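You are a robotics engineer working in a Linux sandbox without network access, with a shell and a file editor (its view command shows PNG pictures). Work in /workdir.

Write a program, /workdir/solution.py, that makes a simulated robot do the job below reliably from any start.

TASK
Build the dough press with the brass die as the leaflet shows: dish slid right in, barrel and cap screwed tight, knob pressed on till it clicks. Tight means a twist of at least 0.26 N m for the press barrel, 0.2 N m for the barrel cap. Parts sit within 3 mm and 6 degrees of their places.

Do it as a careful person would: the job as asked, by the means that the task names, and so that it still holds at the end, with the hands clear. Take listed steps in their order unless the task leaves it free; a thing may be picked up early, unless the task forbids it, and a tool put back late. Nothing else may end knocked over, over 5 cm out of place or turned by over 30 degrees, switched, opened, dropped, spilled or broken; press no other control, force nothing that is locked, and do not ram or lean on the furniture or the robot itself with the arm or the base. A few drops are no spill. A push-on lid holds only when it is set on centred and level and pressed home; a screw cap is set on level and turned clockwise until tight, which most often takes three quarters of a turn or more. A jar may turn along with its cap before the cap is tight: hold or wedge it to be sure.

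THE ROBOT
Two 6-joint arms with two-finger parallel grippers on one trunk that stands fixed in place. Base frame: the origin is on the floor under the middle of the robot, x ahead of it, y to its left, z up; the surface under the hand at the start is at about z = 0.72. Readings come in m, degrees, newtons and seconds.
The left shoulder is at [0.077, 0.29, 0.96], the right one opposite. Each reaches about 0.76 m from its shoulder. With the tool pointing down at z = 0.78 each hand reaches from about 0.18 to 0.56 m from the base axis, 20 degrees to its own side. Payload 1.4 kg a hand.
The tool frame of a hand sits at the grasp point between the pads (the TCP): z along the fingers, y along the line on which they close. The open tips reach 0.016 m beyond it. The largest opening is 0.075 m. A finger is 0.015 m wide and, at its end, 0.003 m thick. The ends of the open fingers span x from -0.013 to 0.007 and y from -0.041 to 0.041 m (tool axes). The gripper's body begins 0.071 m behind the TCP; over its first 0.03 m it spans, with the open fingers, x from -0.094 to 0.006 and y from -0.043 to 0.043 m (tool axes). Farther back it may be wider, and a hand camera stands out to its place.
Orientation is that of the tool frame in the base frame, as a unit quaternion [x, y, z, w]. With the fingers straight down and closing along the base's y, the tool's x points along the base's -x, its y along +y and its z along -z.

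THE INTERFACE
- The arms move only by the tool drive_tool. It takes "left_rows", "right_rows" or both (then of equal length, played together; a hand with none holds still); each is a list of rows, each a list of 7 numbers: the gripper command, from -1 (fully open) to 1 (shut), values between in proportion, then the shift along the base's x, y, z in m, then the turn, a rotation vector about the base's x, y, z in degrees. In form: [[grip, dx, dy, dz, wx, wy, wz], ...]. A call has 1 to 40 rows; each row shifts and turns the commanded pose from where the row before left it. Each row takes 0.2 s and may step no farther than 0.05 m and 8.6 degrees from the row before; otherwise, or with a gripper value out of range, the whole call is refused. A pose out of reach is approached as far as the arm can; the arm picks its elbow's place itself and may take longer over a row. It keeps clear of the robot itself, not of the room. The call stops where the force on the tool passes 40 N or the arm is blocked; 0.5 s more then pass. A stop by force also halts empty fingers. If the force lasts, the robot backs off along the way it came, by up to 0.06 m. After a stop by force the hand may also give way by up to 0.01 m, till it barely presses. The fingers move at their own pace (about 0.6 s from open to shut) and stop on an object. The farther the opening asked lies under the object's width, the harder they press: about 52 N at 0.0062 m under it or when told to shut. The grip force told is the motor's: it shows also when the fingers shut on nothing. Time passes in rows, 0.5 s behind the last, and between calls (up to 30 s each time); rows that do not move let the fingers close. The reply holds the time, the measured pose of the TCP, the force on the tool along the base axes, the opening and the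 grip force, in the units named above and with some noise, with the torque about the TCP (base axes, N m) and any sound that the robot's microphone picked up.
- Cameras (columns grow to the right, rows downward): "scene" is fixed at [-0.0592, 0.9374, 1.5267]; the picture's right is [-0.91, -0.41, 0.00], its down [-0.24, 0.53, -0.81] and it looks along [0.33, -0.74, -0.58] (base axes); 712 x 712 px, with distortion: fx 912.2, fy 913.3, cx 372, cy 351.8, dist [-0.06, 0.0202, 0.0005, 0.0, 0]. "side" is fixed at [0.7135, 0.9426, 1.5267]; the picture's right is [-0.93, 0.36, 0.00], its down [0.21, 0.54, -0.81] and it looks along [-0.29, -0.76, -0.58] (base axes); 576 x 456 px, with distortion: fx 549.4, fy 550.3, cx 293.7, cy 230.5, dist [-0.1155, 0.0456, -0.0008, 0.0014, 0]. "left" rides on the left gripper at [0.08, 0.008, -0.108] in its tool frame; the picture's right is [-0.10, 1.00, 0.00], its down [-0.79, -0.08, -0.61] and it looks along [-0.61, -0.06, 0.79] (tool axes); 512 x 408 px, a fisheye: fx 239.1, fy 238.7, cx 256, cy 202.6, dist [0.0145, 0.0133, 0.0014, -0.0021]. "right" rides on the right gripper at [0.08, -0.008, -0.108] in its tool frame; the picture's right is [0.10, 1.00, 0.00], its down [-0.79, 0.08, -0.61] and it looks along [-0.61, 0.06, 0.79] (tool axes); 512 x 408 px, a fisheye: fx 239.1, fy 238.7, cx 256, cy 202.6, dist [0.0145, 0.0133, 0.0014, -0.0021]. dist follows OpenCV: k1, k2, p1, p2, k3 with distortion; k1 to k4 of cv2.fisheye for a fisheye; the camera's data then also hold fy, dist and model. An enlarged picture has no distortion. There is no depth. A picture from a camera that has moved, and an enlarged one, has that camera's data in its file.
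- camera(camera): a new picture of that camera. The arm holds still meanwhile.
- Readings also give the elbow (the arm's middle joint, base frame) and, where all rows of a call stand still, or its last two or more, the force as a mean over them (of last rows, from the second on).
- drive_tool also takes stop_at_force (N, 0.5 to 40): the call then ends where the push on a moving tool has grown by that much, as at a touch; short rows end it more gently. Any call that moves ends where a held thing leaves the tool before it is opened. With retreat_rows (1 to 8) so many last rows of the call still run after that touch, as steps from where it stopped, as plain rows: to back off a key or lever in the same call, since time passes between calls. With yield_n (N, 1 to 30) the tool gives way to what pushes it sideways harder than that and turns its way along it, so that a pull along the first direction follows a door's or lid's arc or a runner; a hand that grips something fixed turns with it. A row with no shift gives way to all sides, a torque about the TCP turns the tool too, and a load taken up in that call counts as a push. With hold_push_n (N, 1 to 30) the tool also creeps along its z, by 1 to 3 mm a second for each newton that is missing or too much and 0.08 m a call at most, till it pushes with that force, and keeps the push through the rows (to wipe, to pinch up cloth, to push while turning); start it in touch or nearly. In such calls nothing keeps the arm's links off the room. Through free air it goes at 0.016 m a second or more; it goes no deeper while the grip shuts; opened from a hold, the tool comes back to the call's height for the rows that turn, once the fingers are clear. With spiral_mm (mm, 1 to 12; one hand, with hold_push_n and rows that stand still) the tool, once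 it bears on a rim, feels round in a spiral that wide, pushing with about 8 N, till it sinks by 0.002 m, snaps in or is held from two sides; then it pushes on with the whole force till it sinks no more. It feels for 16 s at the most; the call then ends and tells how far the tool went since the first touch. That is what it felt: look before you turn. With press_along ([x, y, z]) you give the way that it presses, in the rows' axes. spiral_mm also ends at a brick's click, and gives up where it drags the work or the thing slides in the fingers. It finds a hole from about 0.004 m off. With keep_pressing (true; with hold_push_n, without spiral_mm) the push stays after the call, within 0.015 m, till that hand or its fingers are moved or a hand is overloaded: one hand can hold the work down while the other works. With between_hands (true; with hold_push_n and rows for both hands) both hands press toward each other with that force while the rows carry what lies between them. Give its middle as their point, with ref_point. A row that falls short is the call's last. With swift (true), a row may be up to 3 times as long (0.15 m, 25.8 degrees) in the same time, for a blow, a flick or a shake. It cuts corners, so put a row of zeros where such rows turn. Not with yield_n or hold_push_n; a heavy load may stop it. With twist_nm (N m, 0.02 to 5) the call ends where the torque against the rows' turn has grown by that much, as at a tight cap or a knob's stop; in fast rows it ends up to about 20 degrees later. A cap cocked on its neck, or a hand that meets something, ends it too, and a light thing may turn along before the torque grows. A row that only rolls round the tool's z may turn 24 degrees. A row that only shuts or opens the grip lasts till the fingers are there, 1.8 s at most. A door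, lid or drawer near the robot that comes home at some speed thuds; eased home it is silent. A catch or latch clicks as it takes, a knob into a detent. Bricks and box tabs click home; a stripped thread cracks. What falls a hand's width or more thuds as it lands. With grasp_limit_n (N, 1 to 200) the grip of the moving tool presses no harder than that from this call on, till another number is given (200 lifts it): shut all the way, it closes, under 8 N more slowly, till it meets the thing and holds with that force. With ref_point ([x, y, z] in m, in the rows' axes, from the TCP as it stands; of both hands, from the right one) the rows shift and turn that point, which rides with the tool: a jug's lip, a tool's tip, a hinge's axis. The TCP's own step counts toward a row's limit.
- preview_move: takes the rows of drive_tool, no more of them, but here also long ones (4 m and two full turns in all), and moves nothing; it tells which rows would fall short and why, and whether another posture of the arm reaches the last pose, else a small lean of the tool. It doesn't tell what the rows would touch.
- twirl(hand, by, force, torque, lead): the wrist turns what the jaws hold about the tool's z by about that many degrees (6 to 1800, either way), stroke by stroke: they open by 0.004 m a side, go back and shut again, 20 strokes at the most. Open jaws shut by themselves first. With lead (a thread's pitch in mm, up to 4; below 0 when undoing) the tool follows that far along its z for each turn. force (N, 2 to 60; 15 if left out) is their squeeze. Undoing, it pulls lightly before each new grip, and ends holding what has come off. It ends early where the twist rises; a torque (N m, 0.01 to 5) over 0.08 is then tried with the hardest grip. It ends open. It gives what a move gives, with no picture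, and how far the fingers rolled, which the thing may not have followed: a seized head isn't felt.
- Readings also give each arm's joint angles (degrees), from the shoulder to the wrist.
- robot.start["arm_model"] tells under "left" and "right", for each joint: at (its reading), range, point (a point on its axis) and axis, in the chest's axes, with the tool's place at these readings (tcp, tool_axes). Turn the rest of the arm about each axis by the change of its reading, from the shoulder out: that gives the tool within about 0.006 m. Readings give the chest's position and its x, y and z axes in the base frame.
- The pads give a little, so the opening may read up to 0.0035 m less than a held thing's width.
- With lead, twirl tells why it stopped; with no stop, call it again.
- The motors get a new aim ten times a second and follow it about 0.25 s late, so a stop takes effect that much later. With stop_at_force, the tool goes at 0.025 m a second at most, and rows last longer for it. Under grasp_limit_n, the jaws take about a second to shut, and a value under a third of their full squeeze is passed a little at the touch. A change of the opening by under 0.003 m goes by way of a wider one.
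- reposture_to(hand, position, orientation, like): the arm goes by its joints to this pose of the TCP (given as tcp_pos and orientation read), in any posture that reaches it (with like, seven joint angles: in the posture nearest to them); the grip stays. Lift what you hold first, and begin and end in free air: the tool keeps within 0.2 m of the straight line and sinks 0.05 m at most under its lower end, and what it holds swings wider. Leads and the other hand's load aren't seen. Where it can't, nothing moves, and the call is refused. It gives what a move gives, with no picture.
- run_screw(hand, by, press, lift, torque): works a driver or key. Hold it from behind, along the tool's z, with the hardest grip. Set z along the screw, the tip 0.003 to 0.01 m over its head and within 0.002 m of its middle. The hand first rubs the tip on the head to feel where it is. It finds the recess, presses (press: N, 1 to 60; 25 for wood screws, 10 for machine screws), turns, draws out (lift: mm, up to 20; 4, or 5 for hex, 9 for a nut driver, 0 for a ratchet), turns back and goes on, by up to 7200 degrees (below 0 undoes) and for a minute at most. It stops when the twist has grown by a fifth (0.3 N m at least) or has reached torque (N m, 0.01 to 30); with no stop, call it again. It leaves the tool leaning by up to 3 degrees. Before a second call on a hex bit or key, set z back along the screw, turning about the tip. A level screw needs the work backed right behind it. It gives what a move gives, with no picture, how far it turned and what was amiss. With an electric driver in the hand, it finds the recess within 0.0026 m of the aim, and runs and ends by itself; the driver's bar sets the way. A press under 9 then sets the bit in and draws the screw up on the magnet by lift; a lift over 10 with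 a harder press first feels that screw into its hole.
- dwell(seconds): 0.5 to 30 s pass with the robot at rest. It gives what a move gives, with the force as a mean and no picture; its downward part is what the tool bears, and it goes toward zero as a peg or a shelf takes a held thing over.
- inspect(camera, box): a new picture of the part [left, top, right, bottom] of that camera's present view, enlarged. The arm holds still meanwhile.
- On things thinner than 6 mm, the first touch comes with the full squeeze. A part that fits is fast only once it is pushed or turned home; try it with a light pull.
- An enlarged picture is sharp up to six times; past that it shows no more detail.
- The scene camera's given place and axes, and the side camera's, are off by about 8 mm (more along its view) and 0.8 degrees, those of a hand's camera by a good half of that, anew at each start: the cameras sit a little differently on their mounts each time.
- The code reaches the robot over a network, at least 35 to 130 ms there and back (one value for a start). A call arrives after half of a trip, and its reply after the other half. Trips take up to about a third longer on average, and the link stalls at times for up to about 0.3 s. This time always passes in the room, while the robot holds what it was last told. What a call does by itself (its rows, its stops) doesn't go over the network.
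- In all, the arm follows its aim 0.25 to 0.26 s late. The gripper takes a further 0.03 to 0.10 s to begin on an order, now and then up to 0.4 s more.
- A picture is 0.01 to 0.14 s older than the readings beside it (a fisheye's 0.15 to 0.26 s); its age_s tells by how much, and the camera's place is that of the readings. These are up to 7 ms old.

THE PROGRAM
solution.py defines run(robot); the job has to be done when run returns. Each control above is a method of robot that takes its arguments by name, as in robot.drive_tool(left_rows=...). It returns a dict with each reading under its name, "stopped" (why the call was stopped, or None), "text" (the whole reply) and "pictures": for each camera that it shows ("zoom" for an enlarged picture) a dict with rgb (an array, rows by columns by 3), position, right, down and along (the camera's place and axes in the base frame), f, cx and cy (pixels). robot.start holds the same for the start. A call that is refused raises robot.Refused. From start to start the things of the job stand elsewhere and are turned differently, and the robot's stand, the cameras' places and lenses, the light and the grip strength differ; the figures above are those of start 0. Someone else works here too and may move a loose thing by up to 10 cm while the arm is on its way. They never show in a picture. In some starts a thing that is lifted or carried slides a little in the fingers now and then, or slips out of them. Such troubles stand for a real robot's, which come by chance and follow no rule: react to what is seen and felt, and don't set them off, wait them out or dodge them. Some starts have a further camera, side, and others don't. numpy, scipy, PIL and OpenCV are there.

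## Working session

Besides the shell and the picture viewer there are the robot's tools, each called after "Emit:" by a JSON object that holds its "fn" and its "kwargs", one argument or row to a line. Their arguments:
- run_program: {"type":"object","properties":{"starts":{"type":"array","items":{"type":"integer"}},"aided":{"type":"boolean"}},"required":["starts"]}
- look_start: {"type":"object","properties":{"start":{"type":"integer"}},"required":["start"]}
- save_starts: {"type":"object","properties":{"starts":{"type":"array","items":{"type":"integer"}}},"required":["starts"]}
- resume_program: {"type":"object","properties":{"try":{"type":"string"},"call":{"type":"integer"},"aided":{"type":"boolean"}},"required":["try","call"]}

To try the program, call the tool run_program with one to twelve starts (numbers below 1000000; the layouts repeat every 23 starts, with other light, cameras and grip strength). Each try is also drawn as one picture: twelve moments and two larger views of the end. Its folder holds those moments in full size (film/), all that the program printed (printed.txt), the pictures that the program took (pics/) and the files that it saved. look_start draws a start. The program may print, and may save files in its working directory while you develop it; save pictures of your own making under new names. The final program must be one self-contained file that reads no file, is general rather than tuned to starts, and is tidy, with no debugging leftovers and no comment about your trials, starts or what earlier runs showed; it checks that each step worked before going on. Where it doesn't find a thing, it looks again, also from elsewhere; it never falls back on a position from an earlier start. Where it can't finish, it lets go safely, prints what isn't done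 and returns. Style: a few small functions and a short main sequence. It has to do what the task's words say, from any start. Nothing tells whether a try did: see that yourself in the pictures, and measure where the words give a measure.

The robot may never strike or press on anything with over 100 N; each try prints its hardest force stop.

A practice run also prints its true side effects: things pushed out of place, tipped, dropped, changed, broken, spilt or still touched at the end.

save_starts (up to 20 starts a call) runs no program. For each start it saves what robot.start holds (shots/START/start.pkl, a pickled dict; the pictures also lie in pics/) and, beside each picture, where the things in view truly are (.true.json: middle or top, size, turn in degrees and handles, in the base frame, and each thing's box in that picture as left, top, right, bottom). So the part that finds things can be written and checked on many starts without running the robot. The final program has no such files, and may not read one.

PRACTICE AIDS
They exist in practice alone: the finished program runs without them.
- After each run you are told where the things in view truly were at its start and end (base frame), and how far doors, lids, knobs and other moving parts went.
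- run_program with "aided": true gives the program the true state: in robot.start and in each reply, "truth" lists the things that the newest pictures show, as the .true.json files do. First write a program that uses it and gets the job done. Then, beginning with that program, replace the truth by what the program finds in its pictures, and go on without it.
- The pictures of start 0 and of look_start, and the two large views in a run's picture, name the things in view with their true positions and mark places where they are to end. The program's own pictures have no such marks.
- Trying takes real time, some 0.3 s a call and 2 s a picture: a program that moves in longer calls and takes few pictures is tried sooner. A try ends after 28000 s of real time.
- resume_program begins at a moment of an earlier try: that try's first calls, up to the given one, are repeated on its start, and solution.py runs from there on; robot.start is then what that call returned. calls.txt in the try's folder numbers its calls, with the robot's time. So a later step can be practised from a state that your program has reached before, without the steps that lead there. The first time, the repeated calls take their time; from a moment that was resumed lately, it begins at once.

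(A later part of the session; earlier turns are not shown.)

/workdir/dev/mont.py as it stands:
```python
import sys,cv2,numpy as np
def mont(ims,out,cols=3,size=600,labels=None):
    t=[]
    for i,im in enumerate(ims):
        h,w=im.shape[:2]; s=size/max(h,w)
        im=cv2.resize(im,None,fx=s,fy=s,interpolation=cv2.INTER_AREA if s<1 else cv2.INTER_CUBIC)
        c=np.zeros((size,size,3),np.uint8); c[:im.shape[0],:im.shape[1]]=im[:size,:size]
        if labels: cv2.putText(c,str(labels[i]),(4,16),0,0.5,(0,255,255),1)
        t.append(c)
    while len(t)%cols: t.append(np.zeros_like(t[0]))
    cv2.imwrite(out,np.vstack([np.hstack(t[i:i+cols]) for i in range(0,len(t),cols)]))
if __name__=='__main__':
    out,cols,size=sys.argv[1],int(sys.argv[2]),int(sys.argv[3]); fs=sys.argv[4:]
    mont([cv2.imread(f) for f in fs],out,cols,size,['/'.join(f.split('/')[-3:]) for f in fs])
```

```bash
cd /workdir && cat src/1_geometry.py src/3_vision.py
```

```text
"""Builds the dough press: dish, brass die, gasket, barrel, plunger, cap and knob, in that order.

The arms' readings are a few degrees off, so each arm is first calibrated by looking at the stand
and at its own fingertips. Every part is then measured in the hand camera before it is gripped, while
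it is held over its place, and after it has been let go. Poses are 4 x 4 matrices in metres; shapes
are written in millimetres, with z counted from a thing's underside.
"""
from contextlib import suppress
from dataclasses import dataclass
from functools import cached_property
from itertools import islice, product

import cv2
import numpy as np
from numpy.lib.stride_tricks import sliding_window_view
from numpy.linalg import inv, norm
from scipy.ndimage import gaussian_filter1d
from scipy.optimize import least_squares
from scipy.spatial.transform import Rotation

MM = 0.001
TABLE = 0.72
UP = np.array([0.0, 0.0, 1.0])


class Trouble(Exception):
    """A step did not work."""


# ---------------------------------------------------------------- geometry

def turn(vector):
    return Rotation.from_rotvec(vector).as_matrix()


def spin(degrees):
    return turn(UP * np.radians(degrees))


def frame(position=(0, 0, 0), rotation=np.eye(3)):
    pose = np.eye(4)
    pose[:3, :3], pose[:3, 3] = rotation, position
    return pose


def apply(pose, points):
    return points @ pose[:3, :3].T + pose[:3, 3]


def shifted(pose, shift):
    return frame(pose[:3, 3] + shift, pose[:3, :3])


def nudged(pose, step):
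    """The pose shifted by step[:3] and turned about its own origin by step[3:]."""
    return frame(pose[:3, 3] + step[:3], turn(step[3:]) @ pose[:3, :3])


def offset(pose, base):
    """The step that nudges base to pose."""
    return np.r_[pose[:3, 3] - base[:3, 3], Rotation.from_matrix(pose[:3, :3] @ base[:3, :3].T).as_rotvec()]


def swung(pose, point, rotation):
    return frame(point - rotation @ point, rotation) @ pose


def tilt(pose):
    return np.degrees(np.arccos(np.clip(pose[2, 2], -1, 1)))


def righted(rotation):
    """The nearest rotation whose z points up."""
    return Rotation.align_vectors([UP], [rotation[:, 2]])[0].as_matrix() @ rotation


def heading(vector):
    return np.degrees(np.arctan2(vector[1], vector[0]))


def unit(vector):
    return vector / norm(vector)


def across(vector, way):
    return vector - way * (vector @ way)


def beyond(vector, length):
    """The part of a vector that exceeds the length."""
    return vector * max(1 - length / max(norm(vector), 1e-9), 0)


def ramp(value, low, high):
    return np.clip((value - low) / (high - low), 0, 1)


def tool(yaw, lean):
    """Fingers pointing down, leaned forward towards the heading yaw, closing on a level line."""
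    return spin(yaw) @ turn([0, -np.radians(lean), 0]) @ np.diag([-1.0, 1.0, -1.0])


def drawn_back(pose, length):
    """The tool pose moved back, half way between along the fingers and straight up."""
    return shifted(pose, unit(UP - pose[:3, 2]) * length)


def along(path, pace, turning=6):
    """Poses along the path, at most pace metres and turning degrees apart."""
    poses = path[:1]
    for start, goal in zip(path, path[1:]):
        step = offset(goal, start)
        count = int(np.ceil(max(norm(step[:3]) / pace, np.degrees(norm(step[3:])) / turning) - 1e-6))
        poses += [nudged(start, step * (k + 1) / count) for k in range(count)]
    return poses


def lathe(*profile, size=(0, 0), y=0, count=72):
    """Points on level circles (radius, z); size stretches them into rounded rectangles."""
    angles = (np.arange(count) + 0.5) * 2 * np.pi / count
    ring = np.c_[np.cos(angles), np.sin(angles), np.zeros(count)]
    return np.vstack([ring * r + np.sign(ring) * [*size, 0] + [0, y, z] for r, z in profile]) * MM


def solid(radius, bottom, top, size=(0, 0), x=0, y=0):
    """An upright cylinder, or with size an upright box with rounded corners."""
    return np.array([x, y, (bottom + top) / 2, *size, (top - bottom) / 2, radius]) * MM


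def surface(part):
    """Evenly spaced points round a solid's foot, waist and top."""
    ring = lathe((part[6] / MM, 0), size=part[3:5] / MM)
    run = np.cumsum(norm(ring - np.roll(ring, 1, 0), axis=1))
    ring = np.transpose([np.interp(np.arange(48) * run[-1] / 48, run, values, period=run[-1]) for values in ring.T])
    return np.vstack([ring + part[:3] + UP * k * part[5] for k in (-1, 0, 1)])


def as_balls(pose, points):
    return np.pad(apply(pose, points), ((0, 0), (0, 1)))


def distance(points, pose, solids):
    """How far each point lies outside the solids, which stand at pose."""
    solids = np.array(solids)
    out = abs(apply(inv(pose), points)[..., None, :] - solids[:, :3]) - solids[:, 3:6]
    side, end = norm(out[..., :2].clip(0), axis=-1) - solids[:, 6], out[..., 2]
    return (np.hypot(side.clip(0), end.clip(0)) + np.maximum(side, end).clip(None, 0)).min(-1)


# ---------------------------------------------------------------- seeing

BLUR = 0.18 * MM    # how exactly the shapes are known
SCATTER = np.random.default_rng(0).normal(size=(360, 6))


def doubt(level, upward, degrees, yaw=None):
    """How far a guessed pose may be off, from millimetres and degrees: each column is one likely step."""
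    return np.diag([level * MM, level * MM, upward * MM, *np.radians([degrees, degrees, yaw or degrees])])


def wood_colour(rgb):
    pixels = rgb.reshape(-1, 3).astype(np.float32)
    warm, yellow = -np.diff(np.log(pixels + 4)).T
    return np.median(pixels[(warm > 0.05) & (warm < 0.45) & (yellow > 0.28) & (yellow < 0.9) & (pixels[:, 0] > 70)], 0)


def sample(image, pixels):
    return cv2.remap(image, pixels.astype(np.float32), None, cv2.INTER_LINEAR,
                     borderMode=cv2.BORDER_CONSTANT, borderValue=(np.nan,) * 3)


def project(lens, rays):
    """Pixels of points given in the camera's frame."""
    if lens.get('model') == 'fisheye':
        radius = np.hypot(rays[..., 0], rays[..., 1]) + 1e-9
        angle = np.arctan2(radius, rays[..., 2])
        gain = angle * np.polyval([*lens['dist'][::-1], 1], angle ** 2) / radius
    else:
        gain = 1 / np.maximum(rays[..., 2], 1e-3)
    return rays[..., :2] * gain[..., None] * [lens['f'], lens.get('fy', lens['f'])] + [lens['cx'], lens['cy']]


def camera_pose(picture):
    axes = np.c_[picture['right'], picture['down'], picture['along']]
    return frame(picture['position'], Rotation.from_matrix(axes).as_matrix())


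class View:
    """A picture, its camera's pose, and maps of the parts' colours judged against the table's wood."""

    def __init__(self, picture, pose, wood):
        self.lens, self.pose = picture, pose
        self.rgb = picture['rgb'].astype(np.float32)
        self.clear = np.ones(self.rgb.shape[:2], np.float32)
        self.screens = []   # (pose, solids) that may stand in front of what is fitted
        self.edges = {}
        smooth = np.log(cv2.GaussianBlur(self.rgb, (0, 0), 0.7) + 4)
        red, green, blue = np.moveaxis(smooth - np.log(wood + 4), -1, 0)
        warm, yellow, light = red - green, green - blue, smooth.max(2) - np.log(wood[0])
        self.maps = {
            'red': ramp(warm, 0.2, 0.45) * ramp(yellow, 0.35, 0.1),
            'grey': ramp(yellow, -0.12, -0.35) * ramp(warm, 0.1, -0.08),
            'blue': ramp(warm + yellow, -1.0, -1.4),
            'brass': ramp(yellow - warm, 0.12, 0.4),
            'dark': ramp(light, -0.55, -1.0),
            'wood': ramp(abs(warm), 0.25, 0.12) * ramp(abs(yellow), 0.3, 0.15) * ramp(light, -1.2, -0.7),
            'light': blue,
            'any': np.zeros_like(light),
        }

    def colour(self, name):
        return 1 - self.maps[name[1:]] if name[0] == '-' else self.maps[name]

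    def project(self, points):
        return project(self.lens, (points - self.pose[:3, 3]) @ self.pose[:3, :3])

    def scale(self, point):
        """Pixels to the metre at the point."""
        return self.lens['f'] / max((point - self.pose[:3, 3]) @ self.pose[:3, 2], 0.05)

    def cover(self, points):
        """Leaves out what lies behind the hull of these points."""
        hull = cv2.convexHull(self.project(points).clip(-3000, 3000).astype(np.int32))
        cv2.fillConvexPoly(self.clear, hull, 0)

    def cover_thing(self, thing, pose):
        for part in thing.solids:
            self.cover(apply(pose, surface(part)))

    def shows(self, groups, colour):
        """How much of the colour each group of points shows; hidden points count little."""
        image = np.pad(np.where(self.clear > 0, self.colour(colour), 0.25), 1, constant_values=0.25)
        pixels = (self.project(groups) + 1.5).astype(int).clip(0, np.array(image.shape[::-1]) - 1)
        return image[pixels[..., 1], pixels[..., 0]].mean(-1)

    def sees(self, points, screens):
        """Which of the points are in the picture and not hidden."""
        seen = sample(self.clear, self.project(points)[None])[0] > 0.5
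        steps = np.linspace(0.1, 0.8, 24)[:, None, None] ** 2
        for screen in screens:
            seen[seen] = distance(points[seen] * (1 - steps) + self.pose[:3, 3] * steps, *screen).min(0) > -0.4 * MM
        return seen

    def has_colour(self, thing, pose):
        points = apply(pose, thing.skin * [0.93, 0.93, 1])
        points = points[self.sees(points, self.screens)]
        return len(points) > 0 and self.shows(points, thing.colour) > 0.25

    def outline(self, points, pose, solids, spacing=4):
        """What is visible of the points' outline: spots on it, their pixels, and the outward normals."""
        pixels = self.project(apply(pose, points))
        hull = cv2.convexHull(pixels.astype(np.float32), returnPoints=False)[:, 0]
        hull = np.r_[hull, hull[0]]
        sides = np.diff(pixels[hull], axis=0)
        lengths = norm(sides, axis=1)
        run = np.r_[0, np.cumsum(lengths)]
        marks = np.arange(0, run[-1], max(spacing, run[-1] / 300))
        side = np.searchsorted(run, marks, side='right') - 1
        share = ((marks - run[side]) / lengths[side])[:, None]
        spots = points[hull[side]] * (1 - share) + points[hull[side + 1]] * share
        pixels, normals = self.project(apply(pose, spots)), sides[side, ::-1] * [1, -1] / lengths[side, None]
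        seen = self.sees(apply(pose, spots), [(pose, solids), *self.screens] if solids else ())
        return spots[seen], pixels[seen], normals[seen]

    def find_edges(self, colour, pixels, normals, reach):
        """The best edge of the colour within reach along each normal, and how distinct it is."""
        steps = np.arange(-reach - 4, reach + 4.1, 0.5)
        line = pixels[:, None] + steps[:, None] * normals[:, None]
        slope = np.nan_to_num(norm(gaussian_filter1d(sample(self.rgb, line), 1.5, axis=1, order=1), axis=2))
        score = slope / (slope + 8) * (1 - 0.5 * (steps / reach) ** 2) * (abs(steps) <= reach)
        fall = -gaussian_filter1d(sample(self.colour(colour), line), 3, axis=1, order=1, truncate=2.6)
        score *= np.nan_to_num(7.5 * fall).clip(0.5, 1)
        rows, best = np.arange(len(score)), score.argmax(1).clip(4, len(steps) - 5)
        strength = score[rows, best]
        best += slope[rows[:, None], best[:, None] + np.arange(-3, 4)].argmax(1) - 3
        before, peak, after = (slope[rows, best + k] for k in (-1, 0, 1))
        fine = np.clip((before - after) / np.minimum(before - 2 * peak + after, -1e-9), -2, 2) / 4
        return pixels + (steps[best] + fine)[:, None] * normals, strength

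    def outlines(self, thing, pose, spacing=4):
        outlines = [(colour, *self.outline(points, pose, thing.solids, spacing)) for points, colour in thing.edges]
        return [outline for outline in outlines if len(outline[1])]

    def edge_maps(self, cell):
        """For eight directions, how much each cell of the picture stands out as an edge."""
        if cell not in self.edges:
            down, right = np.gradient(cv2.GaussianBlur(self.rgb, (0, 0), 0.9), axis=(0, 1))
            maps = []
            for angle in np.arange(8, dtype=np.float32) * np.pi / 8:
                cos, sin = np.cos(angle), np.sin(angle)
                slope = (norm(right * cos + down * sin, axis=2) - 1.5 * norm(down * cos - right * sin, axis=2)).clip(0)
                edge = cv2.dilate(slope / (slope + 4), np.ones((cell | 1,) * 2))[::cell, ::cell]
                maps.append(np.pad(cv2.GaussianBlur(edge, (0, 0), 0.6) - cv2.GaussianBlur(edge, (0, 0), 3), 40))
            self.edges[cell] = np.array(maps)
        return self.edges[cell]

    def hunches(self, thing, guess, doubt, count):
        """Trial poses round the guess, each shifted across the picture to where it meets most edges."""
        outlines = self.outlines(thing, guess, 8)
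        if not outlines:
            return
        spots, normals = (np.vstack([outline[k] for outline in outlines]) for k in (1, 3))
        directions = np.round(np.arctan2(normals[:, 1], normals[:, 0]) * 8 / np.pi).astype(int) % 8
        scale = self.scale(apply(guess, spots.mean(0)))
        cell = int(np.clip(norm(doubt[:3], axis=1).max() * scale / 6, 2, 5))
        windows = sliding_window_view(self.edge_maps(cell), (41, 41), axis=(1, 2))
        shifts = np.array(list(product(range(-20, 21), repeat=2))) @ self.pose[:3, 1::-1].T * cell / scale
        strains = shifts @ inv(doubt)[:, :3].T
        for trial in SCATTER[:count]:
            pose = nudged(guess, doubt @ trial)
            x, y = (self.project(apply(pose, spots)) / cell + 20.5).astype(int).T
            scores = windows[directions, y.clip(0, windows.shape[1] - 1), x.clip(0, windows.shape[2] - 1)].mean(0).ravel()
            scores -= 0.001 * ((trial + strains) ** 2).sum(1)
            yield scores.max(), shifted(pose, shifts[scores.argmax()]), guess

    def refine(self, thing, pose, guess, doubt):
        """Draws the outlines on to the nearest edges; returns a score, the pose and the share of them on an edge."""
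        prior, blur = inv(doubt @ doubt.T), max(BLUR * self.scale(guess[:3, 3]), 1)
        for band in np.array([7, 5, 3, 3]) * blur:
            found = [(spots, normals, *self.find_edges(colour, pixels, normals, band))
                     for colour, spots, pixels, normals in self.outlines(thing, pose)]
            if not found:
                return -1, guess, 0
            spots, normals, marks, strength = map(np.concatenate, zip(*found))
            trust, scale = np.where(strength > 0.06, np.minimum(strength / 0.25, 1), 0), max(band / 8, 0.4)

            def misses(trial):
                return ((self.project(apply(trial, spots)) - marks) * normals).sum(1)

            for slack in (3, 1, 1, 1):
                miss = misses(pose)
                slopes = np.array([misses(nudged(pose, 1e-5 * axis)) - miss for axis in np.eye(6)]) / 1e-5
                weighted = slopes * trust / (1 + (miss / scale / slack) ** 2) / (4 * scale) ** 2
                pose = nudged(pose, -np.linalg.solve(weighted @ slopes.T + prior,
                                                     weighted @ miss + prior @ offset(pose, guess)))
        share = np.sum((abs(misses(pose)) < blur) * ramp(trust, 0, 0.45)) / max(len(spots), 60)
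        share *= not thing.patches or self.has_colour(thing, pose)
        return share - 0.004 * offset(pose, guess) @ prior @ offset(pose, guess), pose, share

    def fit(self, thing, doubt, *guesses):
        """The pose near one of the guesses that suits the picture best, and the share of its outlines that is seen."""
        count = max(len(SCATTER) // len(guesses), 50)
        hunches = [hunch for guess in guesses for hunch in self.hunches(thing, guess, doubt, count)]
        best = sorted(hunches, key=lambda hunch: -hunch[0])[:6]
        starts = [(guesses[0], guesses[0])] + [(pose, guess) for _, pose, guess in best]
        return max((self.refine(thing, *start, doubt) for start in starts), key=lambda fit: fit[0])[1:]
```

```bash
cd /workdir && cat dev/sq.py | head -40; python3 dev/sq.py 025_start83 "plan_round gasket" 70 | cut -c1-220
```

```text
import sys,re
# sq.py run [from-text>... [max lines]] [-v]
a=sys.argv[1:]; verbose='-v' in a; a=[x for x in a if x!='-v']
out=[]
for l in open(f'/workdir/runs/{a[0]}/log.txt'):
    l=re.sub(r'head pan,tilt: \[.*?\]','',l).rstrip()
    m=re.match(r'\s+TRUE (\w+) \[(.*?)\] yaw (\S+) tilt (\S+) \[(.*?)\]',l)
    if m: out[-1]+=f" |{m[1][:3]} {[round(float(x)*1e3) for x in m[2].split(',')]} y{float(m[3]):.0f} t{m[4]}".replace(', ',','); continue
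    if l.startswith('keys'): continue
    if l.startswith('#'):
        if not verbose and not re.search('STOP|heard|push|spiral|reach',l): continue
        l=re.sub(r'\.\d(?=[,\]] ?[-\dF])','',l,count=3).replace(', ',',').replace("'",'').replace(',press_along: [0,0,-1]','').replace('the commanded pose is now the measured one','').replace('stopped in ','')[:190]
        l=re.sub(r'^(#\d+) \S+',r'\1',l); l=re.sub(r'STOP row (\d+) \(\w+ hand\): the torque.*',r'TQ\1',l)
    l=re.sub(r'(?<=\S) +',' ',l).replace('[ ','[').replace(' ]',']').replace(' fit ',' ').replace(' share ',' ').replace('np.float64',''); l=re.sub(r' at \[.*?\]','',l).strip()
    l=re.sub(r'(\d)\.(?=[ \]])',r'\1',l); l=re.sub(r'-0(?=[ \]])','0',l); l=re.sub(r'(\.\d\d)\d+',r'\1',l)
    if l.startswith('height'):
        if verbose: out[-1]+=' h'+l[7:].replace(' lateral ','')
    elif l.startswith(('cost','->','worst','LOWERED')) and out: out[-1]+='; '+l.replace('LOWERED ','L')
    elif l.startswith('MOVED') and not verbose: pass
    elif l.startswith('pic') and not verbose:
        l=re.sub(r' moved \[.*?\]','',l) if ' err ' in l else re.sub(r'moved \[(\S+ \S+ \S+).*?\]',r'm[\1]',l)
        out[-1]+=' <'+l[4:].replace(' 0.',' .').replace(' err ',' e')+'>'
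    else: out.append(l)
i=0
if len(a)>1:
    for key in a[1].split('>'):
        i=next((k for k,l in enumerate(out) if k>i and key in l),i)
print('\n'.join(out[i:i+(int(a[2]) if len(a)>2 else 60)]))
== plan_round gasket; cost gasket 3.7; -> ['left', 'lean 30 yaw -7', -27]
== take gasket <50 gasket .95 e[7.4 2.1 -2.3]> <51 gasket .96 e[7.3 1.6 -1.8]>
== put_on <52 gasket .97 e[0.1 -0.3 .3]> <52 press .87 m[-0.7 -0.1 -0.8]> <53 gasket .97 e[1.4 1.3 .9]> <53 press .90 m[1.4 1.3 .6]>; L9.5 <54 gasket .60 e[-2 .5 6.7]> <55 gasket .75 e[-2.5 .8 6.8]> <55 press .92 m[-0.2 
SLID gasket [3 0 2 0 10 0]; L6.1 <56 gasket .44 e[-2.5 1.9 8.2]> <57 gasket .69 e[-2.4 1.8 8]> <57 press .82 m[0.4 -0.6 .2]>
SLID gasket [1 0 -1 0 5 0]; L7.9 <58 gasket .55 e[-4.2 2.4 10.7]> <59 gasket .68 e[-4.3 2.4 10.7]> <59 press .85 m[-0.3 -0.3 .4]>
SLID gasket [2 0 0 0 7 0]; L7.1 <60 gasket .58 e[-2.5 1.6 11.7]> <61 gasket .76 e[-6.1 4 11.9]> <61 press .87 m[0.2 .8 .6]>
SLID gasket [0 0 -3 0 9 0]; L9.8 <62 gasket .47 e[-4.5 4.1 7]> <63 gasket .71 e[-4.5 3.8 7.4]> <63 press .90 m[1 .8 .2]>; L10.7 <64 gasket .47 e[-6.6 2.8 9.1]> <65 gasket .56 e[-6.2 2.5 10]> <65 press .90 m[-0.6 -0.5 -0.
TROUBLE the gasket does not sit in the fingers as it should
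== clear_hands
== set_down; cost table 32.4; L9.0
== plan_round gasket; cost gasket 3.4; -> ['left', 'lean 30 yaw 4', -11]
== take gasket <68 gasket .34 e[2.8 1.7 4]>
TROUBLE the gasket is not where it was
== clear_hands
== over_seat gasket <69 gasket .00 e[70.4 -142 85.9]> <69 gasket .00 e[70.6 -142 85.8]> <69 gasket .00 e[70 -142.2 86.2]>; -> inf
== survey ['gasket'] <71 gasket .70 e[5.3 1.9 2.5]> <71 gasket .71 e[5.7 1.7 1.9]>
== plan_round gasket; cost gasket 3.4; -> ['left', 'lean 16 yaw -24', -11]
== take gasket <72 gasket .81 e[3.9 2.7 6.6]> <73 gasket .92 e[3.7 1.8 7]>
== put_on
#370 l n14 p [509,16,857] F [-0.6,0.4,0.7] T [-0.01,-0.02,0.06] gap 49.2 15.9 left hand out of reach,approached as far as the arm can: row 11 (row 11: the arm cant take that pose fro <74 gasket .88 e[-7.4 5.3 -9.3]> <74 
#372 l n7 p [514,11,846] F [-1.1,1.0,0.8] T [-0.03,-0.06,-0.02] gap 49.2 15.3 left hand out of reach,approached as far as the arm can: row 3 (row 3: the arm cant take that pose from
#373 l n5 p [509,14,824] F [2.4,-1.4,-0.4] T [0.04,0.05,0.02] gap 49.2 15.9 left hand out of reach,approached as far as the arm can: row 3 (row 3: the arm cant take that pose from th
#376 l n3 p [518,9,830] F [-0.1,0.6,0.6] T [0.01,-0.02,-0.02] gap 49.2 16.0 left hand out of reach,approached as far as the arm can: row 1 (row 1: the arm cant take that pose from th
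#377 l n3 p [516,8,826] F [-3.8,3.8,0.1] T [-0.02,-0.03,-0.04] gap 49.2 15.8 left hand out of reach,approached as far as the arm can: row 1 (row 1: the arm cant take that pose from t <75 gasket .89 e[6.7 -2.6 11.2]> <75 
TROUBLE the stand is not where it was
== clear_hands
== set_down; cost table 1.0; L5.6
== survey ['stand'] <77 press .69 m[4.1 2.3 -0.8]> <77 press .69 m[0 0 0]>
== plan_round gasket; cost gasket 3.3; -> ['left', 'lean 30 yaw -12', -11]
== take gasket <78 gasket .35 e[1.7 1.1 4.3]>
TROUBLE the gasket is not where it was
== clear_hands
== over_seat gasket <79 gasket .00 e[82.3 -149.4 84.7]> <79 gasket .00 e[82.5 -149.4 84.2]> <79 gasket .00 e[82.6 -149.1 84.3]>; -> inf
== survey ['gasket'] <81 gasket .00 e[155.4 -181.9 0]> <81 gasket .00 e[155.4 -181.9 0]> <82 gasket .00 e[231.3 -30.1 .9]> <82 gasket .00 e[231.6 -30.2 1.2]> <83 gasket .00 e[269.4 -37.9 0]> <83 gasket .00 e[269.4 -37.9 
== survey ['gasket'] <85 gasket .83 e[3.3 2.1 3.4]> <85 gasket .82 e[3.3 2.1 3.3]>
== plan_round gasket; cost gasket 3.3; -> ['left', 'lean 18 yaw -23', -11]
== take gasket <86 gasket .80 e[3.2 2.6 6.6]> <87 gasket .92 e[3 2.1 6.3]>
== put_on
#425 l n13 p [521,7,852] F [0.7,-1.0,-0.5] T [-0.01,0.05,0.03] gap 48.5 15.8 left hand out of reach,approached as far as the arm can: row 11 (row 11: the arm cant take that pose from <88 gasket .89 e[-1 .9 2.5]> <88 pres
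#431 l n3 p [523,5,831] F [-0.4,0.4,0.4] T [0.02,0.01,0.04] gap 48.5 15.7 left hand out of reach,approached as far as the arm can: row 1 (row 1: the arm cant take that pose from this
#433 l n3 p [524,4,831] F [0.4,0.4,-0.4] T [-0.03,0.04,0.0] gap 48.5 16.3 left hand out of reach,approached as far as the arm can: row 1 (row 1: the arm cant take that pose from this
#436 l n3 p [525,3,831] F [0.3,-0.6,0.3] T [0.01,0.02,-0.05] gap 48.5 15.5 left hand out of reach,approached as far as the arm can: row 1 (row 1: the arm cant take that pose from thi; L3.8 |sta [522,0,762] y-82 t0 |gas [
== over_seat gasket <90 gasket .85 e[-3.1 1.7 -1.1]> <90 press .87 m[-3 1.4 -1.4]>; -> -0.9
CHECKPOINT gasket call 446
== plan_round barrel; cost barrel 3.9; -> ['left', 'lean 35 yaw -20', -14]
== take barrel <91 barrel .79 e[7.8 -1.2 -1.9]> <92 barrel .82 e[5.9 -0.6 .6]>
== put_on <93 barrel .96 e[3 -1.5 .5]> <93 press .77 m[3.3 -2 0]> <94 barrel .93 e[-1.3 .5 1.1]> <94 press .73 m[-0.7 -0.4 1.1]>; L-0.6 |sta [522,0,762] y-82 t0 |bar [527,1,856] y-22 t0
== over_seat barrel <95 barrel .83 e[-0.1 1.6 0]> <95 press .91 m[0.8 1.3 -0.8]>; -> 6.5
== fasten barrel
== plan_strokes barrel; cost barrel 6.4; -> ['right', 35, 82, -18]
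== over_seat barrel <96 barrel .86 e[-0.4 2.7 -1.8]> <96 press .88 m[-0.2 4.1 -2.5]>; -> 6.8
== screw barrel
#555 r n22 {twist_nm: 0.25} p [518,4,857] F [2.5,2.2,1.1] T [0.05,0.13,-0.07] gap 46.4 52.7 TQ19 |sta [522,0,762] y-82 t0 |bar [527,0,850] y-33 t0
== over_seat barrel <97 barrel .86 e[2.5 -1.6 2]> <97 press .89 m[1.2 -1.9 3.9]>; -> -1.9
CHECKPOINT barrel call 563
== plan_round plunger; cost plunger 5.6; -> ['right', 'lean 50 yaw 19', 13]
== take plunger <98 plunger .93 e[-2.6 -2.8 -2]> <99 plunger .92 e[-3.7 -2.4 -1.3]>
== put_on <100 plunger .91 e[1.6 1.9 -0.3]> <100 press .89 m[0.5 1.4 -1]> <101 plunger .92 e[-0.9 -1.3 -0.1]> <101 press .85 m[-0.1 -0.5 -0.7]>; L-10.3 |sta [522,0,762] y-82 t0 |plu [528,2,871] y98 t1
== over_seat plunger <102 plunger .80 e[-1.3 -1.1 1]> <102 press .82 m[-1.5 -1.6 .6]>; -> inf
TROUBLE the plunger does not lie in its place
== clear_hands
== over_seat plunger <103 plunger .80 e[-1.4 .1 .2]> <103 press .85 m[-0.4 .6 -0.3]>; -> inf
== plan_round plunger; cost plunger 11.7; -> ['right', 'lean 50 yaw 115', 0]
== take plunger <104 plunger .75 e[1.2 -2.7 -1.1]> <105 plunger .68 e[-0.3 -3 .4]>
== put_on <106 plunger .89 e[5.8 3 1.6]> <106 press .88 m[2.5 1.3 -0.8]>
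SLID plunger [-11 1 9 0 -5 0] <107 plunger .92 e[-0.6 -1.3 1.6]> <107 press .84 m[-0.6 -0.8 .3]>; L-10.0 |sta [522,0,762] y-82 t0 |plu [528,2,871] y98 t1
== over_seat plunger <108 plunger .78 e[-0.2 -1.2 1.2]> <108 press .80 m[0.1 -0.7 -0.7]>; -> inf
TROUBLE the plunger does not lie in its place
== clear_hands
== over_seat plunger <109 plunger .83 e[-0.9 .2 1.1]> <109 press .86 m[-1.9 0 .7]>; -> inf
```

```bash
cd /workdir && python3 dev/sq.py 025_start83 "plan_round gasket>put_on" 75 -v | cut -c1-200
```

```text
== put_on
#227 l n13 p [523,7,847] F [3.4,-1.0,1.2] T [0.0,0.03,-0.01] gap 48.6 16.0
pic 52 gasket 0.97 moved [0 -0.2 0.3 0.2 -0.4 -0.1] err [0.1 -0.3 0.3]
pic 52 press 0.87 moved [-0.7 -0.1 -0.8 -0.2 -0.4 -0.2]
#229 l n4 p [525,5,835] F [-4.9,3.4,-1.0] T [0.01,-0.09,0.04] gap 48.6 16.1
#230 l n3 p [523,5,831] F [-0.6,1.0,0.2] T [0.01,-0.02,-0.01] gap 48.6 16.1
pic 53 gasket 0.97 moved [-0.1 0.1 0.1 0 0 0] err [1.4 1.3 0.9]
pic 53 press 0.90 moved [1.4 1.3 0.6 -0.2 -0.2 -0.8]
#232 l n3 p [522,3,831] F [0.4,0.1,0.6] T [-0.05,0.03,0.0] gap 48.6 15.9
#233 l n3 p [523,3,831] F [4.4,-1.0,0.6] T [0.03,0.05,-0.04] gap 48.6 15.7
#234 l n3 p [523,5,827] F [4.8,-3.9,0.2] T [-0.03,0.04,0.03] gap 48.6 15.8
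#235 l n3 p [523,5,828] F [-2.3,1.5,-0.2] T [-0.05,0.0,-0.04] gap 48.6 15.8
#236 l n3 p [524,8,829] F [0.5,0.1,-0.1] T [0.01,0.01,-0.01] gap 48.6 15.9
#237 l n3 p [526,8,830] F [-4.1,1.2,-0.4] T [-0.04,-0.01,0.04] gap 48.5 15.5
#238 l n3 p [525,5,831] F [2.3,-1.4,-0.8] T [0.03,-0.01,-0.02] gap 48.6 16.1
#239 l n3 p [525,5,829] F [0.1,-0.5,-0.3] T [0.04,0.01,-0.01] gap 48.6 16.2 h12.9[1.1 -0.6 0] s [-1 -1 -4]
#240 l n3 p [525,5,829] F [0.9,-1.5,2.4] T [0.04,0.0,-0.03] gap 48.6 16.3 h12.3[1 -0.8 0] s [-2 -1 -7]
#241 l n3 p [524,4,827] F [-4.0,3.0,2.5] T [-0.05,0.0,0.03] gap 48.6 16.7 h10.6[0.5 -2.3 0] s [-2 1 -9]
#242 l n3 p [525,5,827] F [0.4,0.1,3.8] T [0.06,-0.01,-0.02] gap 48.6 16.7 h10.6[1.4 -1.1 0] s [-3 1 -13]
#243 l n3 p [525,5,825] F [-1.0,0.2,4.3] T [-0.02,-0.01,0.04] gap 48.6 16.3 h9.3[1.5 -0.6 0] s [-4 2 -16]
#244 l n3 p [526,6,825] F [1.8,-2.1,6.0] T [0.03,0.08,0.02] gap 48.6 15.7 h9.5[2.1 0.2 0] s [-5 1 -20]
#245 l n4 p [525,5,825] F [-2.7,1.1,2.0] T [-0.05,-0.03,0.02] gap 48.6 15.7 h9.3[1 -1 0] s [-3 2 -11]; L9.5
pic 54 gasket 0.60 moved [-0.9 0.8 -3.7 5.4 8.2 -0.1] err [-2 0.5 6.7]
pic 55 gasket 0.75 moved [-1.4 1.2 -3.5 5.6 8.4 -0.1] err [-2.5 0.8 6.8]
pic 55 press 0.92 moved [-0.2 -0.6 -0.6 0.1 0.2 1.2]
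SLID gasket [3 0 2 0 10 0]
#248 l n4 p [523,5,825] F [0.0,0.0,3.0] T [-0.03,0.02,-0.02] gap 48.6 15.5
#249 l n3 p [523,5,824] F [-0.5,0.3,1.7] T [0.0,0.06,-0.01] gap 48.6 16.2
#250 l n3 p [523,5,824] F [-0.5,0.5,1.1] T [-0.05,-0.01,0.01] gap 48.6 15.2
#251 l n3 p [523,5,824] F [-0.3,-0.4,0.9] T [-0.07,-0.04,0.02] gap 48.6 16.0
#252 l n3 p [523,6,825] F [0.3,0.6,0.1] T [-0.05,0.0,-0.01] gap 48.6 16.3
#253 l n3 p [523,6,824] F [1.1,-0.6,1.1] T [0.0,0.03,0.02] gap 48.6 16.5
#254 l n3 p [523,6,824] F [-0.6,1.2,0.3] T [-0.09,-0.05,0.05] gap 48.6 15.9
#255 l n3 p [523,5,824] F [-0.9,0.9,1.0] T [-0.06,0.02,-0.04] gap 48.6 16.4 h7.0[-0.6 0.4 0] s [-1 0 -4]
#256 l n3 p [523,6,824] F [-1.7,0.7,0.7] T [-0.02,0.04,0.0] gap 48.6 16.1 h6.6[-0.2 0.5 0] s [-1 0 -7]
#257 l n3 p [523,6,823] F [-2.1,-0.4,3.5] T [-0.05,0.04,0.0] gap 48.6 16.1 h6.2[-0.1 0.5 0] s [-1 0 -11]
#258 l n3 p [523,5,823] F [-2.5,1.3,5.4] T [-0.02,0.06,0.02] gap 48.6 16.1 h6.1[-0.3 0.2 0] s [-1 0 -15]
#259 l n4 p [523,6,824] F [-2.3,1.4,0.6] T [-0.03,0.01,0.0] gap 48.6 16.2 h6.6[-0.3 0.5 0] s [-1 0 -6]; L6.1
pic 56 gasket 0.44 moved [-1.1 0.8 0.6 2.6 4.5 0] err [-2.5 1.9 8.2]
pic 57 gasket 0.69 moved [-1 0.6 0.5 2.7 4.6 0] err [-2.4 1.8 8]
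pic 57 press 0.82 moved [0.4 -0.6 0.2 0.1 0.1 0.1]
SLID gasket [1 0 -1 0 5 0]
#262 l n3 p [522,5,823] F [-0.4,1.0,2.6] T [0.04,0.07,0.01] gap 48.6 15.9
#263 l n3 p [522,5,823] F [0.7,-0.3,1.5] T [-0.03,0.0,0.0] gap 48.6 16.7
#264 l n3 p [522,5,823] F [0.5,0.4,0.8] T [-0.08,0.02,0.01] gap 48.6 16.3
#265 l n3 p [522,5,823] F [-1.0,0.6,0.2] T [-0.06,0.0,0.01] gap 48.6 16.0
#266 l n3 p [522,5,823] F [-0.3,0.5,-0.2] T [-0.05,0.02,-0.02] gap 48.6 15.1
#267 l n3 p [523,5,825] F [-0.1,-0.2,0.2] T [-0.03,0.01,-0.01] gap 48.6 15.6
#268 l n3 p [524,4,826] F [0.8,-0.2,1.1] T [0.01,0.02,-0.01] gap 48.6 15.7 h10.3[1.6 -0.8 0] s [0 -1 -3]
#269 l n3 p [524,4,825] F [-0.9,-0.1,2.0] T [0.01,0.05,0.01] gap 48.6 16.3 h9.2[1.4 -0.9 0] s [-1 -1 -5]
#270 l n3 p [524,4,824] F [0.2,-0.3,2.6] T [0.05,0.04,-0.03] gap 48.6 15.9 h8.8[1.6 -1.1 0] s [-1 0 -9]
#271 l n3 p [525,4,823] F [0.0,-0.3,4.0] T [0.02,0.05,-0.01] gap 48.6 16.0 h8.1[2.2 -1.1 0] s [-3 1 -12]
#272 l n3 p [525,4,823] F [-0.4,1.5,4.6] T [0.1,0.04,-0.04] gap 48.6 15.7 h7.9[2.8 -1.6 0] s [-5 2 -16]
#273 l n4 p [525,3,824] F [-1.3,1.0,0.0] T [-0.04,-0.01,0.02] gap 48.6 15.8 h9.1[2.4 -1.6 0] s [-2 0 -9]; L7.9
pic 58 gasket 0.55 moved [-1.7 0.8 -1.4 3.1 5.9 0.1] err [-4.2 2.4 10.7]
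pic 59 gasket 0.68 moved [-1.8 0.8 -1.4 3.4 5.9 0] err [-4.3 2.4 10.7]
pic 59 press 0.85 moved [-0.3 -0.3 0.4 0.3 0.2 -0.5]
SLID gasket [2 0 0 0 7 0]
#276 l n3 p [526,4,823] F [-3.4,1.8,2.7] T [-0.05,0.0,0.02] gap 48.6 15.7
#277 l n3 p [525,3,824] F [0.5,0.6,1.6] T [0.0,0.01,-0.02] gap 48.6 16.4
#278 l n3 p [525,3,824] F [-0.5,1.0,-0.2] T [-0.01,-0.01,-0.04] gap 48.6 15.9
#279 l n3 p [523,4,824] F [3.6,-1.9,-1.3] T [0.01,0.07,-0.03] gap 48.6 15.8
#280 l n3 p [523,4,823] F [-0.9,0.2,0.6] T [-0.06,0.0,0.02] gap 48.6 15.3
#281 l n3 p [523,5,823] F [0.1,0.1,0.0] T [-0.03,-0.02,0.01] gap 48.6 15.6
#282 l n3 p [525,4,825] F [1.2,-0.1,-0.4] T [-0.01,-0.01,0.04] gap 48.6 15.8
#283 l n4 p [525,4,824] F [-0.4,-0.6,0.8] T [0.02,0.01,0.02] gap 48.6 16.0
#284 l n3 p [525,4,824] F [0.2,0.1,1.3] T [0.05,0.05,-0.04] gap 48.6 15.8 h8.0[0.5 0.3 0] s [-2 0 -7]
#285 l n3 p [525,3,823] F [-1.7,0.1,3.6] T [0.03,0.06,0.01] gap 48.6 16.1 h7.5[0.7 -0.7 0] s [-2 0 -11]
#286 l n3 p [527,2,823] F [-0.7,1.1,2.8] T [0.03,0.05,-0.03] gap 48.6 16.3 h7.2[2.6 -1.6 0] s [-4 1 -14]
#287 l n3 p [527,2,822] F [-0.8,1.2,3.8] T [0.01,0.07,0.0] gap 48.6 15.9 h7.1[3.1 -1.8 0] s [-6 3 -18]
#288 l n4 p [528,2,823] F [-0.5,-0.1,0.9] T [-0.01,-0.04,0.02] gap 48.6 15.8 h7.6[3.2 -1.6 0] s [-5 2 -10]; L7.1
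pic 60 gasket 0.58 moved [1.5 -1 2 -1.1 -0.8 0] err [-2.5 1.6 11.7]
pic 61 gasket 0.76 moved [-2.1 1.4 2.3 5 7.6 0.1] err [-6.1 4 11.9]
pic 61 press 0.87 moved [0.2 0.8 0.6 -0.3 0.1 0.5]
SLID gasket [0 0 -3 0 9 0]
```

```bash
cd /workdir && cat dev/one.py; python3 dev/one.py /tmp/a.png 4 380 025_start 83:53:0 83:53:1 83:55:0 83:57:0 83:59:0 83:63:0 83:65:0 83:90:0
```

```text
# one.py out cols size RUNPREFIX k:i:j ...  draws single fits
exec(open('/workdir/dev/load.py').read())
ims=[];lab=[];C={}
for a in sys.argv[5:]:
    k,i,j=a.split(':'); R=C.get(k) or load_rec(f'{sys.argv[4]}_start{k}'); C[k]=R; r=R[int(i)]; f=r['fits'][int(j)]
    v=view_of(r); v.clear=np.unpackbits(f['clear'])[:v.clear.size].reshape(v.clear.shape).astype(np.float32); v.screens=f.get('screens',[])
    ims.append(draw(v,THINGS.get(f['name']) or Thing(*f['thing']),f['out'][0])); lab.append(f"{a} {f['name']} {f['out'][1]:.2f}")
mont(ims,sys.argv[1],int(sys.argv[2]),int(sys.argv[3]),lab)Traceback (most recent call last):
  File "/workdir/dev/one.py", line 5, in <module>
    k,i,j=a.split(':'); R=C.get(k) or load_rec(f'{sys.argv[4]}_start{k}'); C[k]=R; r=R[int(i)]; f=r['fits'][int(j)]
                                      ~~~~~~~~^^^^^^^^^^^^^^^^^^^^^^^^^^^
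  File "<string>", line 17, in load_rec
IndexError: list index out of range
```

```bash
cd /workdir && cat dev/load.py; ls runs/025_start83 | head; ls runs/025_start83/pics | head -5;  ls runs/025_start83/pics | wc -l; cat dev/dbg.py
```

```text
import pickle,sys,glob,os
sys.path.insert(0,'/workdir/dev')
from mont import mont
for _f in sorted(glob.glob('/workdir/src/[1-9]_*.py')): exec(compile(open(_f).read(),_f,'exec'))
np.set_printoptions(precision=2,suppress=True,linewidth=200)
def fake(k):
    class R: start=pickle.load(open(f'/workdir/shots/{k}/start.pkl','rb'))
    return R
def draw(view,thing,T,im=None):
    im=view.lens['rgb'][...,::-1].copy() if im is None else im
    for c,_,u,n in view.outlines(thing,T,6):
        m,s=view.find_edges(c,u,n,3); ok=(abs(((m-u)*n).sum(1))<1)&(s>.06)
        for p,o in zip(u,ok):
            if np.abs(p).max()<5000: cv2.circle(im,(int(round(p[0]*16)),int(round(p[1]*16))),14,(0,255,0) if o else (255,0,255),-1,cv2.LINE_AA,4)
    return im
def load_rec(run):
    return pickle.load(open((glob.glob(f'/workdir/runs/{run}/rec.pkl')+glob.glob(f'/workdir/runs/{run}*/rec.pkl'))[0],'rb'))
def view_of(r): return View(dict(r['pic'],rgb=cv2.imdecode(r['jpg'],1)),r['pose'],r['wood'])
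def mmdeg(v): return np.r_[v[:3]*1e3, np.degrees(v[3:])]
NAMES={'press stand':'stand','catch dish':'dish','stick die':'die','noodle die':'noodle die','press gasket':'gasket','gasket rest':'rest','press barrel':'barrel','press plunger':'plunger','barrel cap':'cap','palm knob':'knob','leaflet':'leaflet'}
def true_places(items):
    out={}
    for t in items:
        if t['name'] in NAMES:
            T=frame([*t['centre'][:2],t['foot_top_z'][0]],spin(t['yaw']))
            out[NAMES[t['name']]]=T@frame([0,-.0965,0],spin(90)) if t['name']=='leaflet' else T@frame([0,.005,0]) if t['name']=='press stand' else T
    return out
def layout(k):
    import json
    items=[]
    for f in glob.glob(f'/workdir/shots/{k}/pics/*.true.json'): items+=json.load(open(f))['things']
    return true_places(items)
ORDER=['dish','die','gasket','barrel','plunger','cap','knob']
calls.txt
film
film.png
log.txt
pics
printed.txt
rec.pkl
solution.py
state_barrel.pkl
state_die.pkl
000_left.json
000_left.png
000_right.json
000_right.png
000_scene.json
292


# ======== debugging wrapper (development only)
import pickle, sys, time, traceback
np.set_printoptions(precision=2, suppress=True, linewidth=220)
LOG = open('log.txt', 'w'); REC = []; TRUTH = {}; COUNT = [0]; CLOCK = [0]
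NAMES={'press stand':'stand','catch dish':'dish','stick die':'die','noodle die':'noodle die','press gasket':'gasket','gasket rest':'rest','press barrel':'barrel','press plunger':'plunger','barrel cap':'cap','palm knob':'knob','leaflet':'leaflet'}
def log(*a): print(*a, file=LOG, flush=True)
def mmdeg(v): return np.r_[v[:3]*1e3, np.degrees(v[3:])]
def true_places():
    out={}
    for n,t in TRUTH.items():
        T=frame([*t['centre'][:2],t['foot_top_z'][0]],spin(t['yaw'])); out[n]=T@frame([0,-.0965,0],spin(90)) if n=='leaflet' else T@frame([0,.005,0]) if n=='stand' else T
    return out
def note_truth(r):
    for t in r.get('truth') or []:
        if t['name'] in NAMES:
            n=NAMES[t['name']]; o=TRUTH.get(n); held=BENCH[0] is not None and n in [a.load for a in BENCH[0].arms]
            if o and not held and not o.get('held') and (norm(np.subtract(o['centre'],t['centre']))>.0025 or abs(o['tilt']-t['tilt'])>3 or n=='stand' and abs(o['yaw']-t['yaw'])>1): log('   MOVED',n,o['centre'],o['yaw'],'@',o['call'],'->',t['centre'],t['yaw'],'tilt',t['tilt'],'@',COUNT[0])
            TRUTH[n]=dict(t,call=COUNT[0],held=held)
def say_truth(*names):
    for n in names:
        t=TRUTH.get(n)
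        if t: log('   TRUE',n,t['centre'],'yaw',t['yaw'],'tilt',t['tilt'],t['foot_top_z'],'@',t['call'],{k:v for k,v in t.items() if k not in('name','centre','yaw','tilt','foot_top_z','call','box','size','held')})
class Spy:
    def __init__(s,robot): s._r=robot; s.start=robot.start; s.Refused=robot.Refused; note_truth(robot.start)
    def __getattr__(s,name):
        def call(**k):
            r=getattr(s._r,name)(**k); COUNT[0]+=1; note_truth(r)
            if 'time' in r:
                CLOCK[0]=r['time']
                h=k.get('hand') or ('left' if 'left_rows' in k else 'right'); rows=k.get(h+'_rows',[])
                extra=[l for l in r['text'].split('\n') if not l.startswith(('left_','right_','time','chest','truth','left joints','right joints')) and l.strip()]
                log(f"#{COUNT[0]} {r['time']} {h[0]} n{len(rows)}",{a:(np.round(b,3).tolist() if not isinstance(b,str) else b) for a,b in k.items() if 'rows' not in a} or '','p',np.round(np.array(r[h+'_tcp_pos'])*1e3,1).tolist(),'F',r[h+'_contact_force'],'T',r[h+'_wrist_torque'],'gap %.1f'%(r[h+'_finger_gap']*1e3),r[h+'_grasp_force'],'STOP '+str(r['stopped']) if r['stopped'] else '',' '.join(extra)[:400])
            return r
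        return call
_init=View.__init__
def _spy_init(s,picture,pose,wood):
    _init(s,picture,pose,wood); s.rec=dict(pic={k:v for k,v in picture.items() if k!='rgb'},jpg=cv2.imencode('.png',picture['rgb'])[1],pose=pose,wood=wood,call=COUNT[0],fits=[],truth={k:dict(v) for k,v in TRUTH.items()},tag=TAG[0]); REC.append(s.rec)
View.__init__=_spy_init
TAG=['']
def tag(t): TAG[0]=t; log('==',t)
_fit=View.fit
def _spy_fit(s,thing,doubt,*g):
    out=_fit(s,thing,doubt,*g); name=next((n for n,t in THINGS.items() if t is thing),'press' if thing.solids else 'tips'); guess=min(g,key=lambda x:norm(offset(x,out[0])*[30,30,30,1,1,1]))
    s.rec['fits'].append(dict(name=name,thing=(thing.solids,thing.edges) if name not in THINGS else None,guess=guess,guesses=g,doubt=doubt,out=out,screens=list(s.screens),clear=np.packbits(s.clear>0)))
    tp=true_places().get(name); e=''
    if tp is not None and 'stand' in BENCH[0].places and 'stand' in TRUTH: e='err '+str(((out[0]-tp)[:3,3]-(BENCH[0].stand()-true_places()['stand'])[:3,3]).round(4)*1e3)
    log(f'   pic {len(REC)-1} fit {name} share {out[1]:.2f} moved',mmdeg(offset(out[0],guess)).round(1),'at',(out[0][:3,3]*1e3).round(1),e); return out
View.fit=_spy_fit
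BENCH=[None]
_binit=Bench.__init__
def _spy_binit(s,r): _binit(s,r); BENCH[0]=s
Bench.__init__=_spy_binit
def _wrap(n):
    f=globals().get(n)
    if f is None: return
    def g(*a,**k):
        what=[x for x in a if isinstance(x,(str,list,tuple)) and len(str(x))<30]; old=TAG[0]; tag(n+' '+' '.join(map(str,what)) if what else n)
        try:
            r=f(*a,**k)
            if n.startswith('plan_'): log('   ->',[x.side if isinstance(x,Arm) else (round(float(x)) if not isinstance(x,np.ndarray) else 'lean %.0f yaw %.0f'%(np.degrees(np.arccos(-x[2,2])),heading(-x[:3,0]))) for x in r] if n!='plan_dish' else (r[0].side,(r[1][:3,3]*1e3).round(),'lean %.0f'%np.degrees(np.arccos(-r[1][2,2])),r[2]))
            if n=='over_seat': log('   -> %.1f'%r)
            if n in('put_on','slide_dish','screw','press_home'): say_truth(*[x for x in ('stand',BENCH[0].arms[0].load or BENCH[0].arms[1].load or a[2]) if isinstance(x,str)])
            return r
        finally: TAG[0]=old
    globals()[n]=g
for _n in 'survey lies_ready calibrate take put_on slide_dish screw fasten press_home over_seat plan_round plan_dish plan_toppled plan_strokes clear_hands set_down'.split():
    if _n!='lies_ready': _wrap(_n)
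_sh=Arm.shift; FEEL=[None]
def _spy_sh(a,s):
    r=_sh(a,s)
    if FEEL[0] is not None and a.load: end,way=FEEL[0]; d=a.held()[:3,3]-end; log('   height %.1f lateral'%(-d@way*1e3),(across(d,way)*1e3).round(1),'s',(a.strain*1e3).round())
    return r
Arm.shift=_spy_sh
_feel=Arm.feel
def _spy_feel(a,end,way=-UP,*r,**k):
    FEEL[0]=end,way
    try: h=_feel(a,end,way,*r,**k)
    finally: FEEL[0]=None
    log('   LOWERED %.1f'%h); return h
Arm.feel=_spy_feel
_lu=line_up
def line_up(bench,arm,d):
    h=arm.hold; _lu(bench,arm,d); m=mmdeg(offset(arm.hold,h))
    if norm(m[:3])>4 or norm(m[3:])>4: log('   SLID',arm.load,m.round())
_cheap=cheapest
def cheapest(plans,name):
    c=round(min([p[0] for p in plans]+[999]),1)
    if name!='goal' or c>8: log('   cost',name,c)
    return _cheap(plans,name)
_solve=solve_errors
def solve_errors(*a):
    w=_solve(*a); log('   worst %.1f'%w); return w
def _tinit(s,m): Exception.__init__(s,m); log('TROUBLE',m)
Trouble.__init__=_tinit
_fitpart=fit_part
def fit_part(bench,name):
    _fitpart(bench,name); checkpoint(bench,name)
_prep=prepare
def prepare(bench):
    _prep(bench); T=true_places()
    if 'stand' in T: log('found',' '.join(n[:3]+str(mmdeg(offset(p,bench.stand()@inv(T['stand'])@T[n]))[[0,1,5] if n in('dish','leaflet','rest') else [0,1]].round().astype(int)) for n,p in bench.places.items() if n in T and n!='stand'))
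    checkpoint(bench,'prep')
_run=run
def checkpoint(bench,name):
    pickle.dump(dict(arms=[{k:v for k,v in vars(a).items() if k not in('robot','state')} for a in bench.arms],bench={k:v for k,v in vars(bench).items() if k!='arms'},count=COUNT[0],truth=TRUTH),open(f'state_{name}.pkl','wb')); log('CHECKPOINT',name,'call',COUNT[0])
def restore(robot,path):
    D=pickle.load(open(path,'rb')); bench=Bench.__new__(Bench); vars(bench).update(D['bench']); bench.arms=[]; COUNT[0]=D['count']; TRUTH.update(D['truth'])
    for d in D['arms']:
        a=Arm.__new__(Arm); vars(a).update(d); a.robot=robot; a.state=robot.start; bench.arms.append(a)
    BENCH[0]=bench
    return bench
def finish():
    pickle.dump(REC,open('rec.pkl','wb')); log('END calls',COUNT[0],'cpu',round(time.process_time()))
def guarded(f):
    def run(robot):
        try: f(Spy(robot))
        except Exception:
            log(traceback.format_exc()); print(traceback.format_exc()[-300:])
        finish()
    return run
```

```bash
cd /workdir && python3 dev/one.py /tmp/a.png 4 400 025 83:49:0 83:53:0 83:55:0 83:57:0 83:59:0 83:63:0 83:65:0 83:90:0
```

```text
(no output)
```

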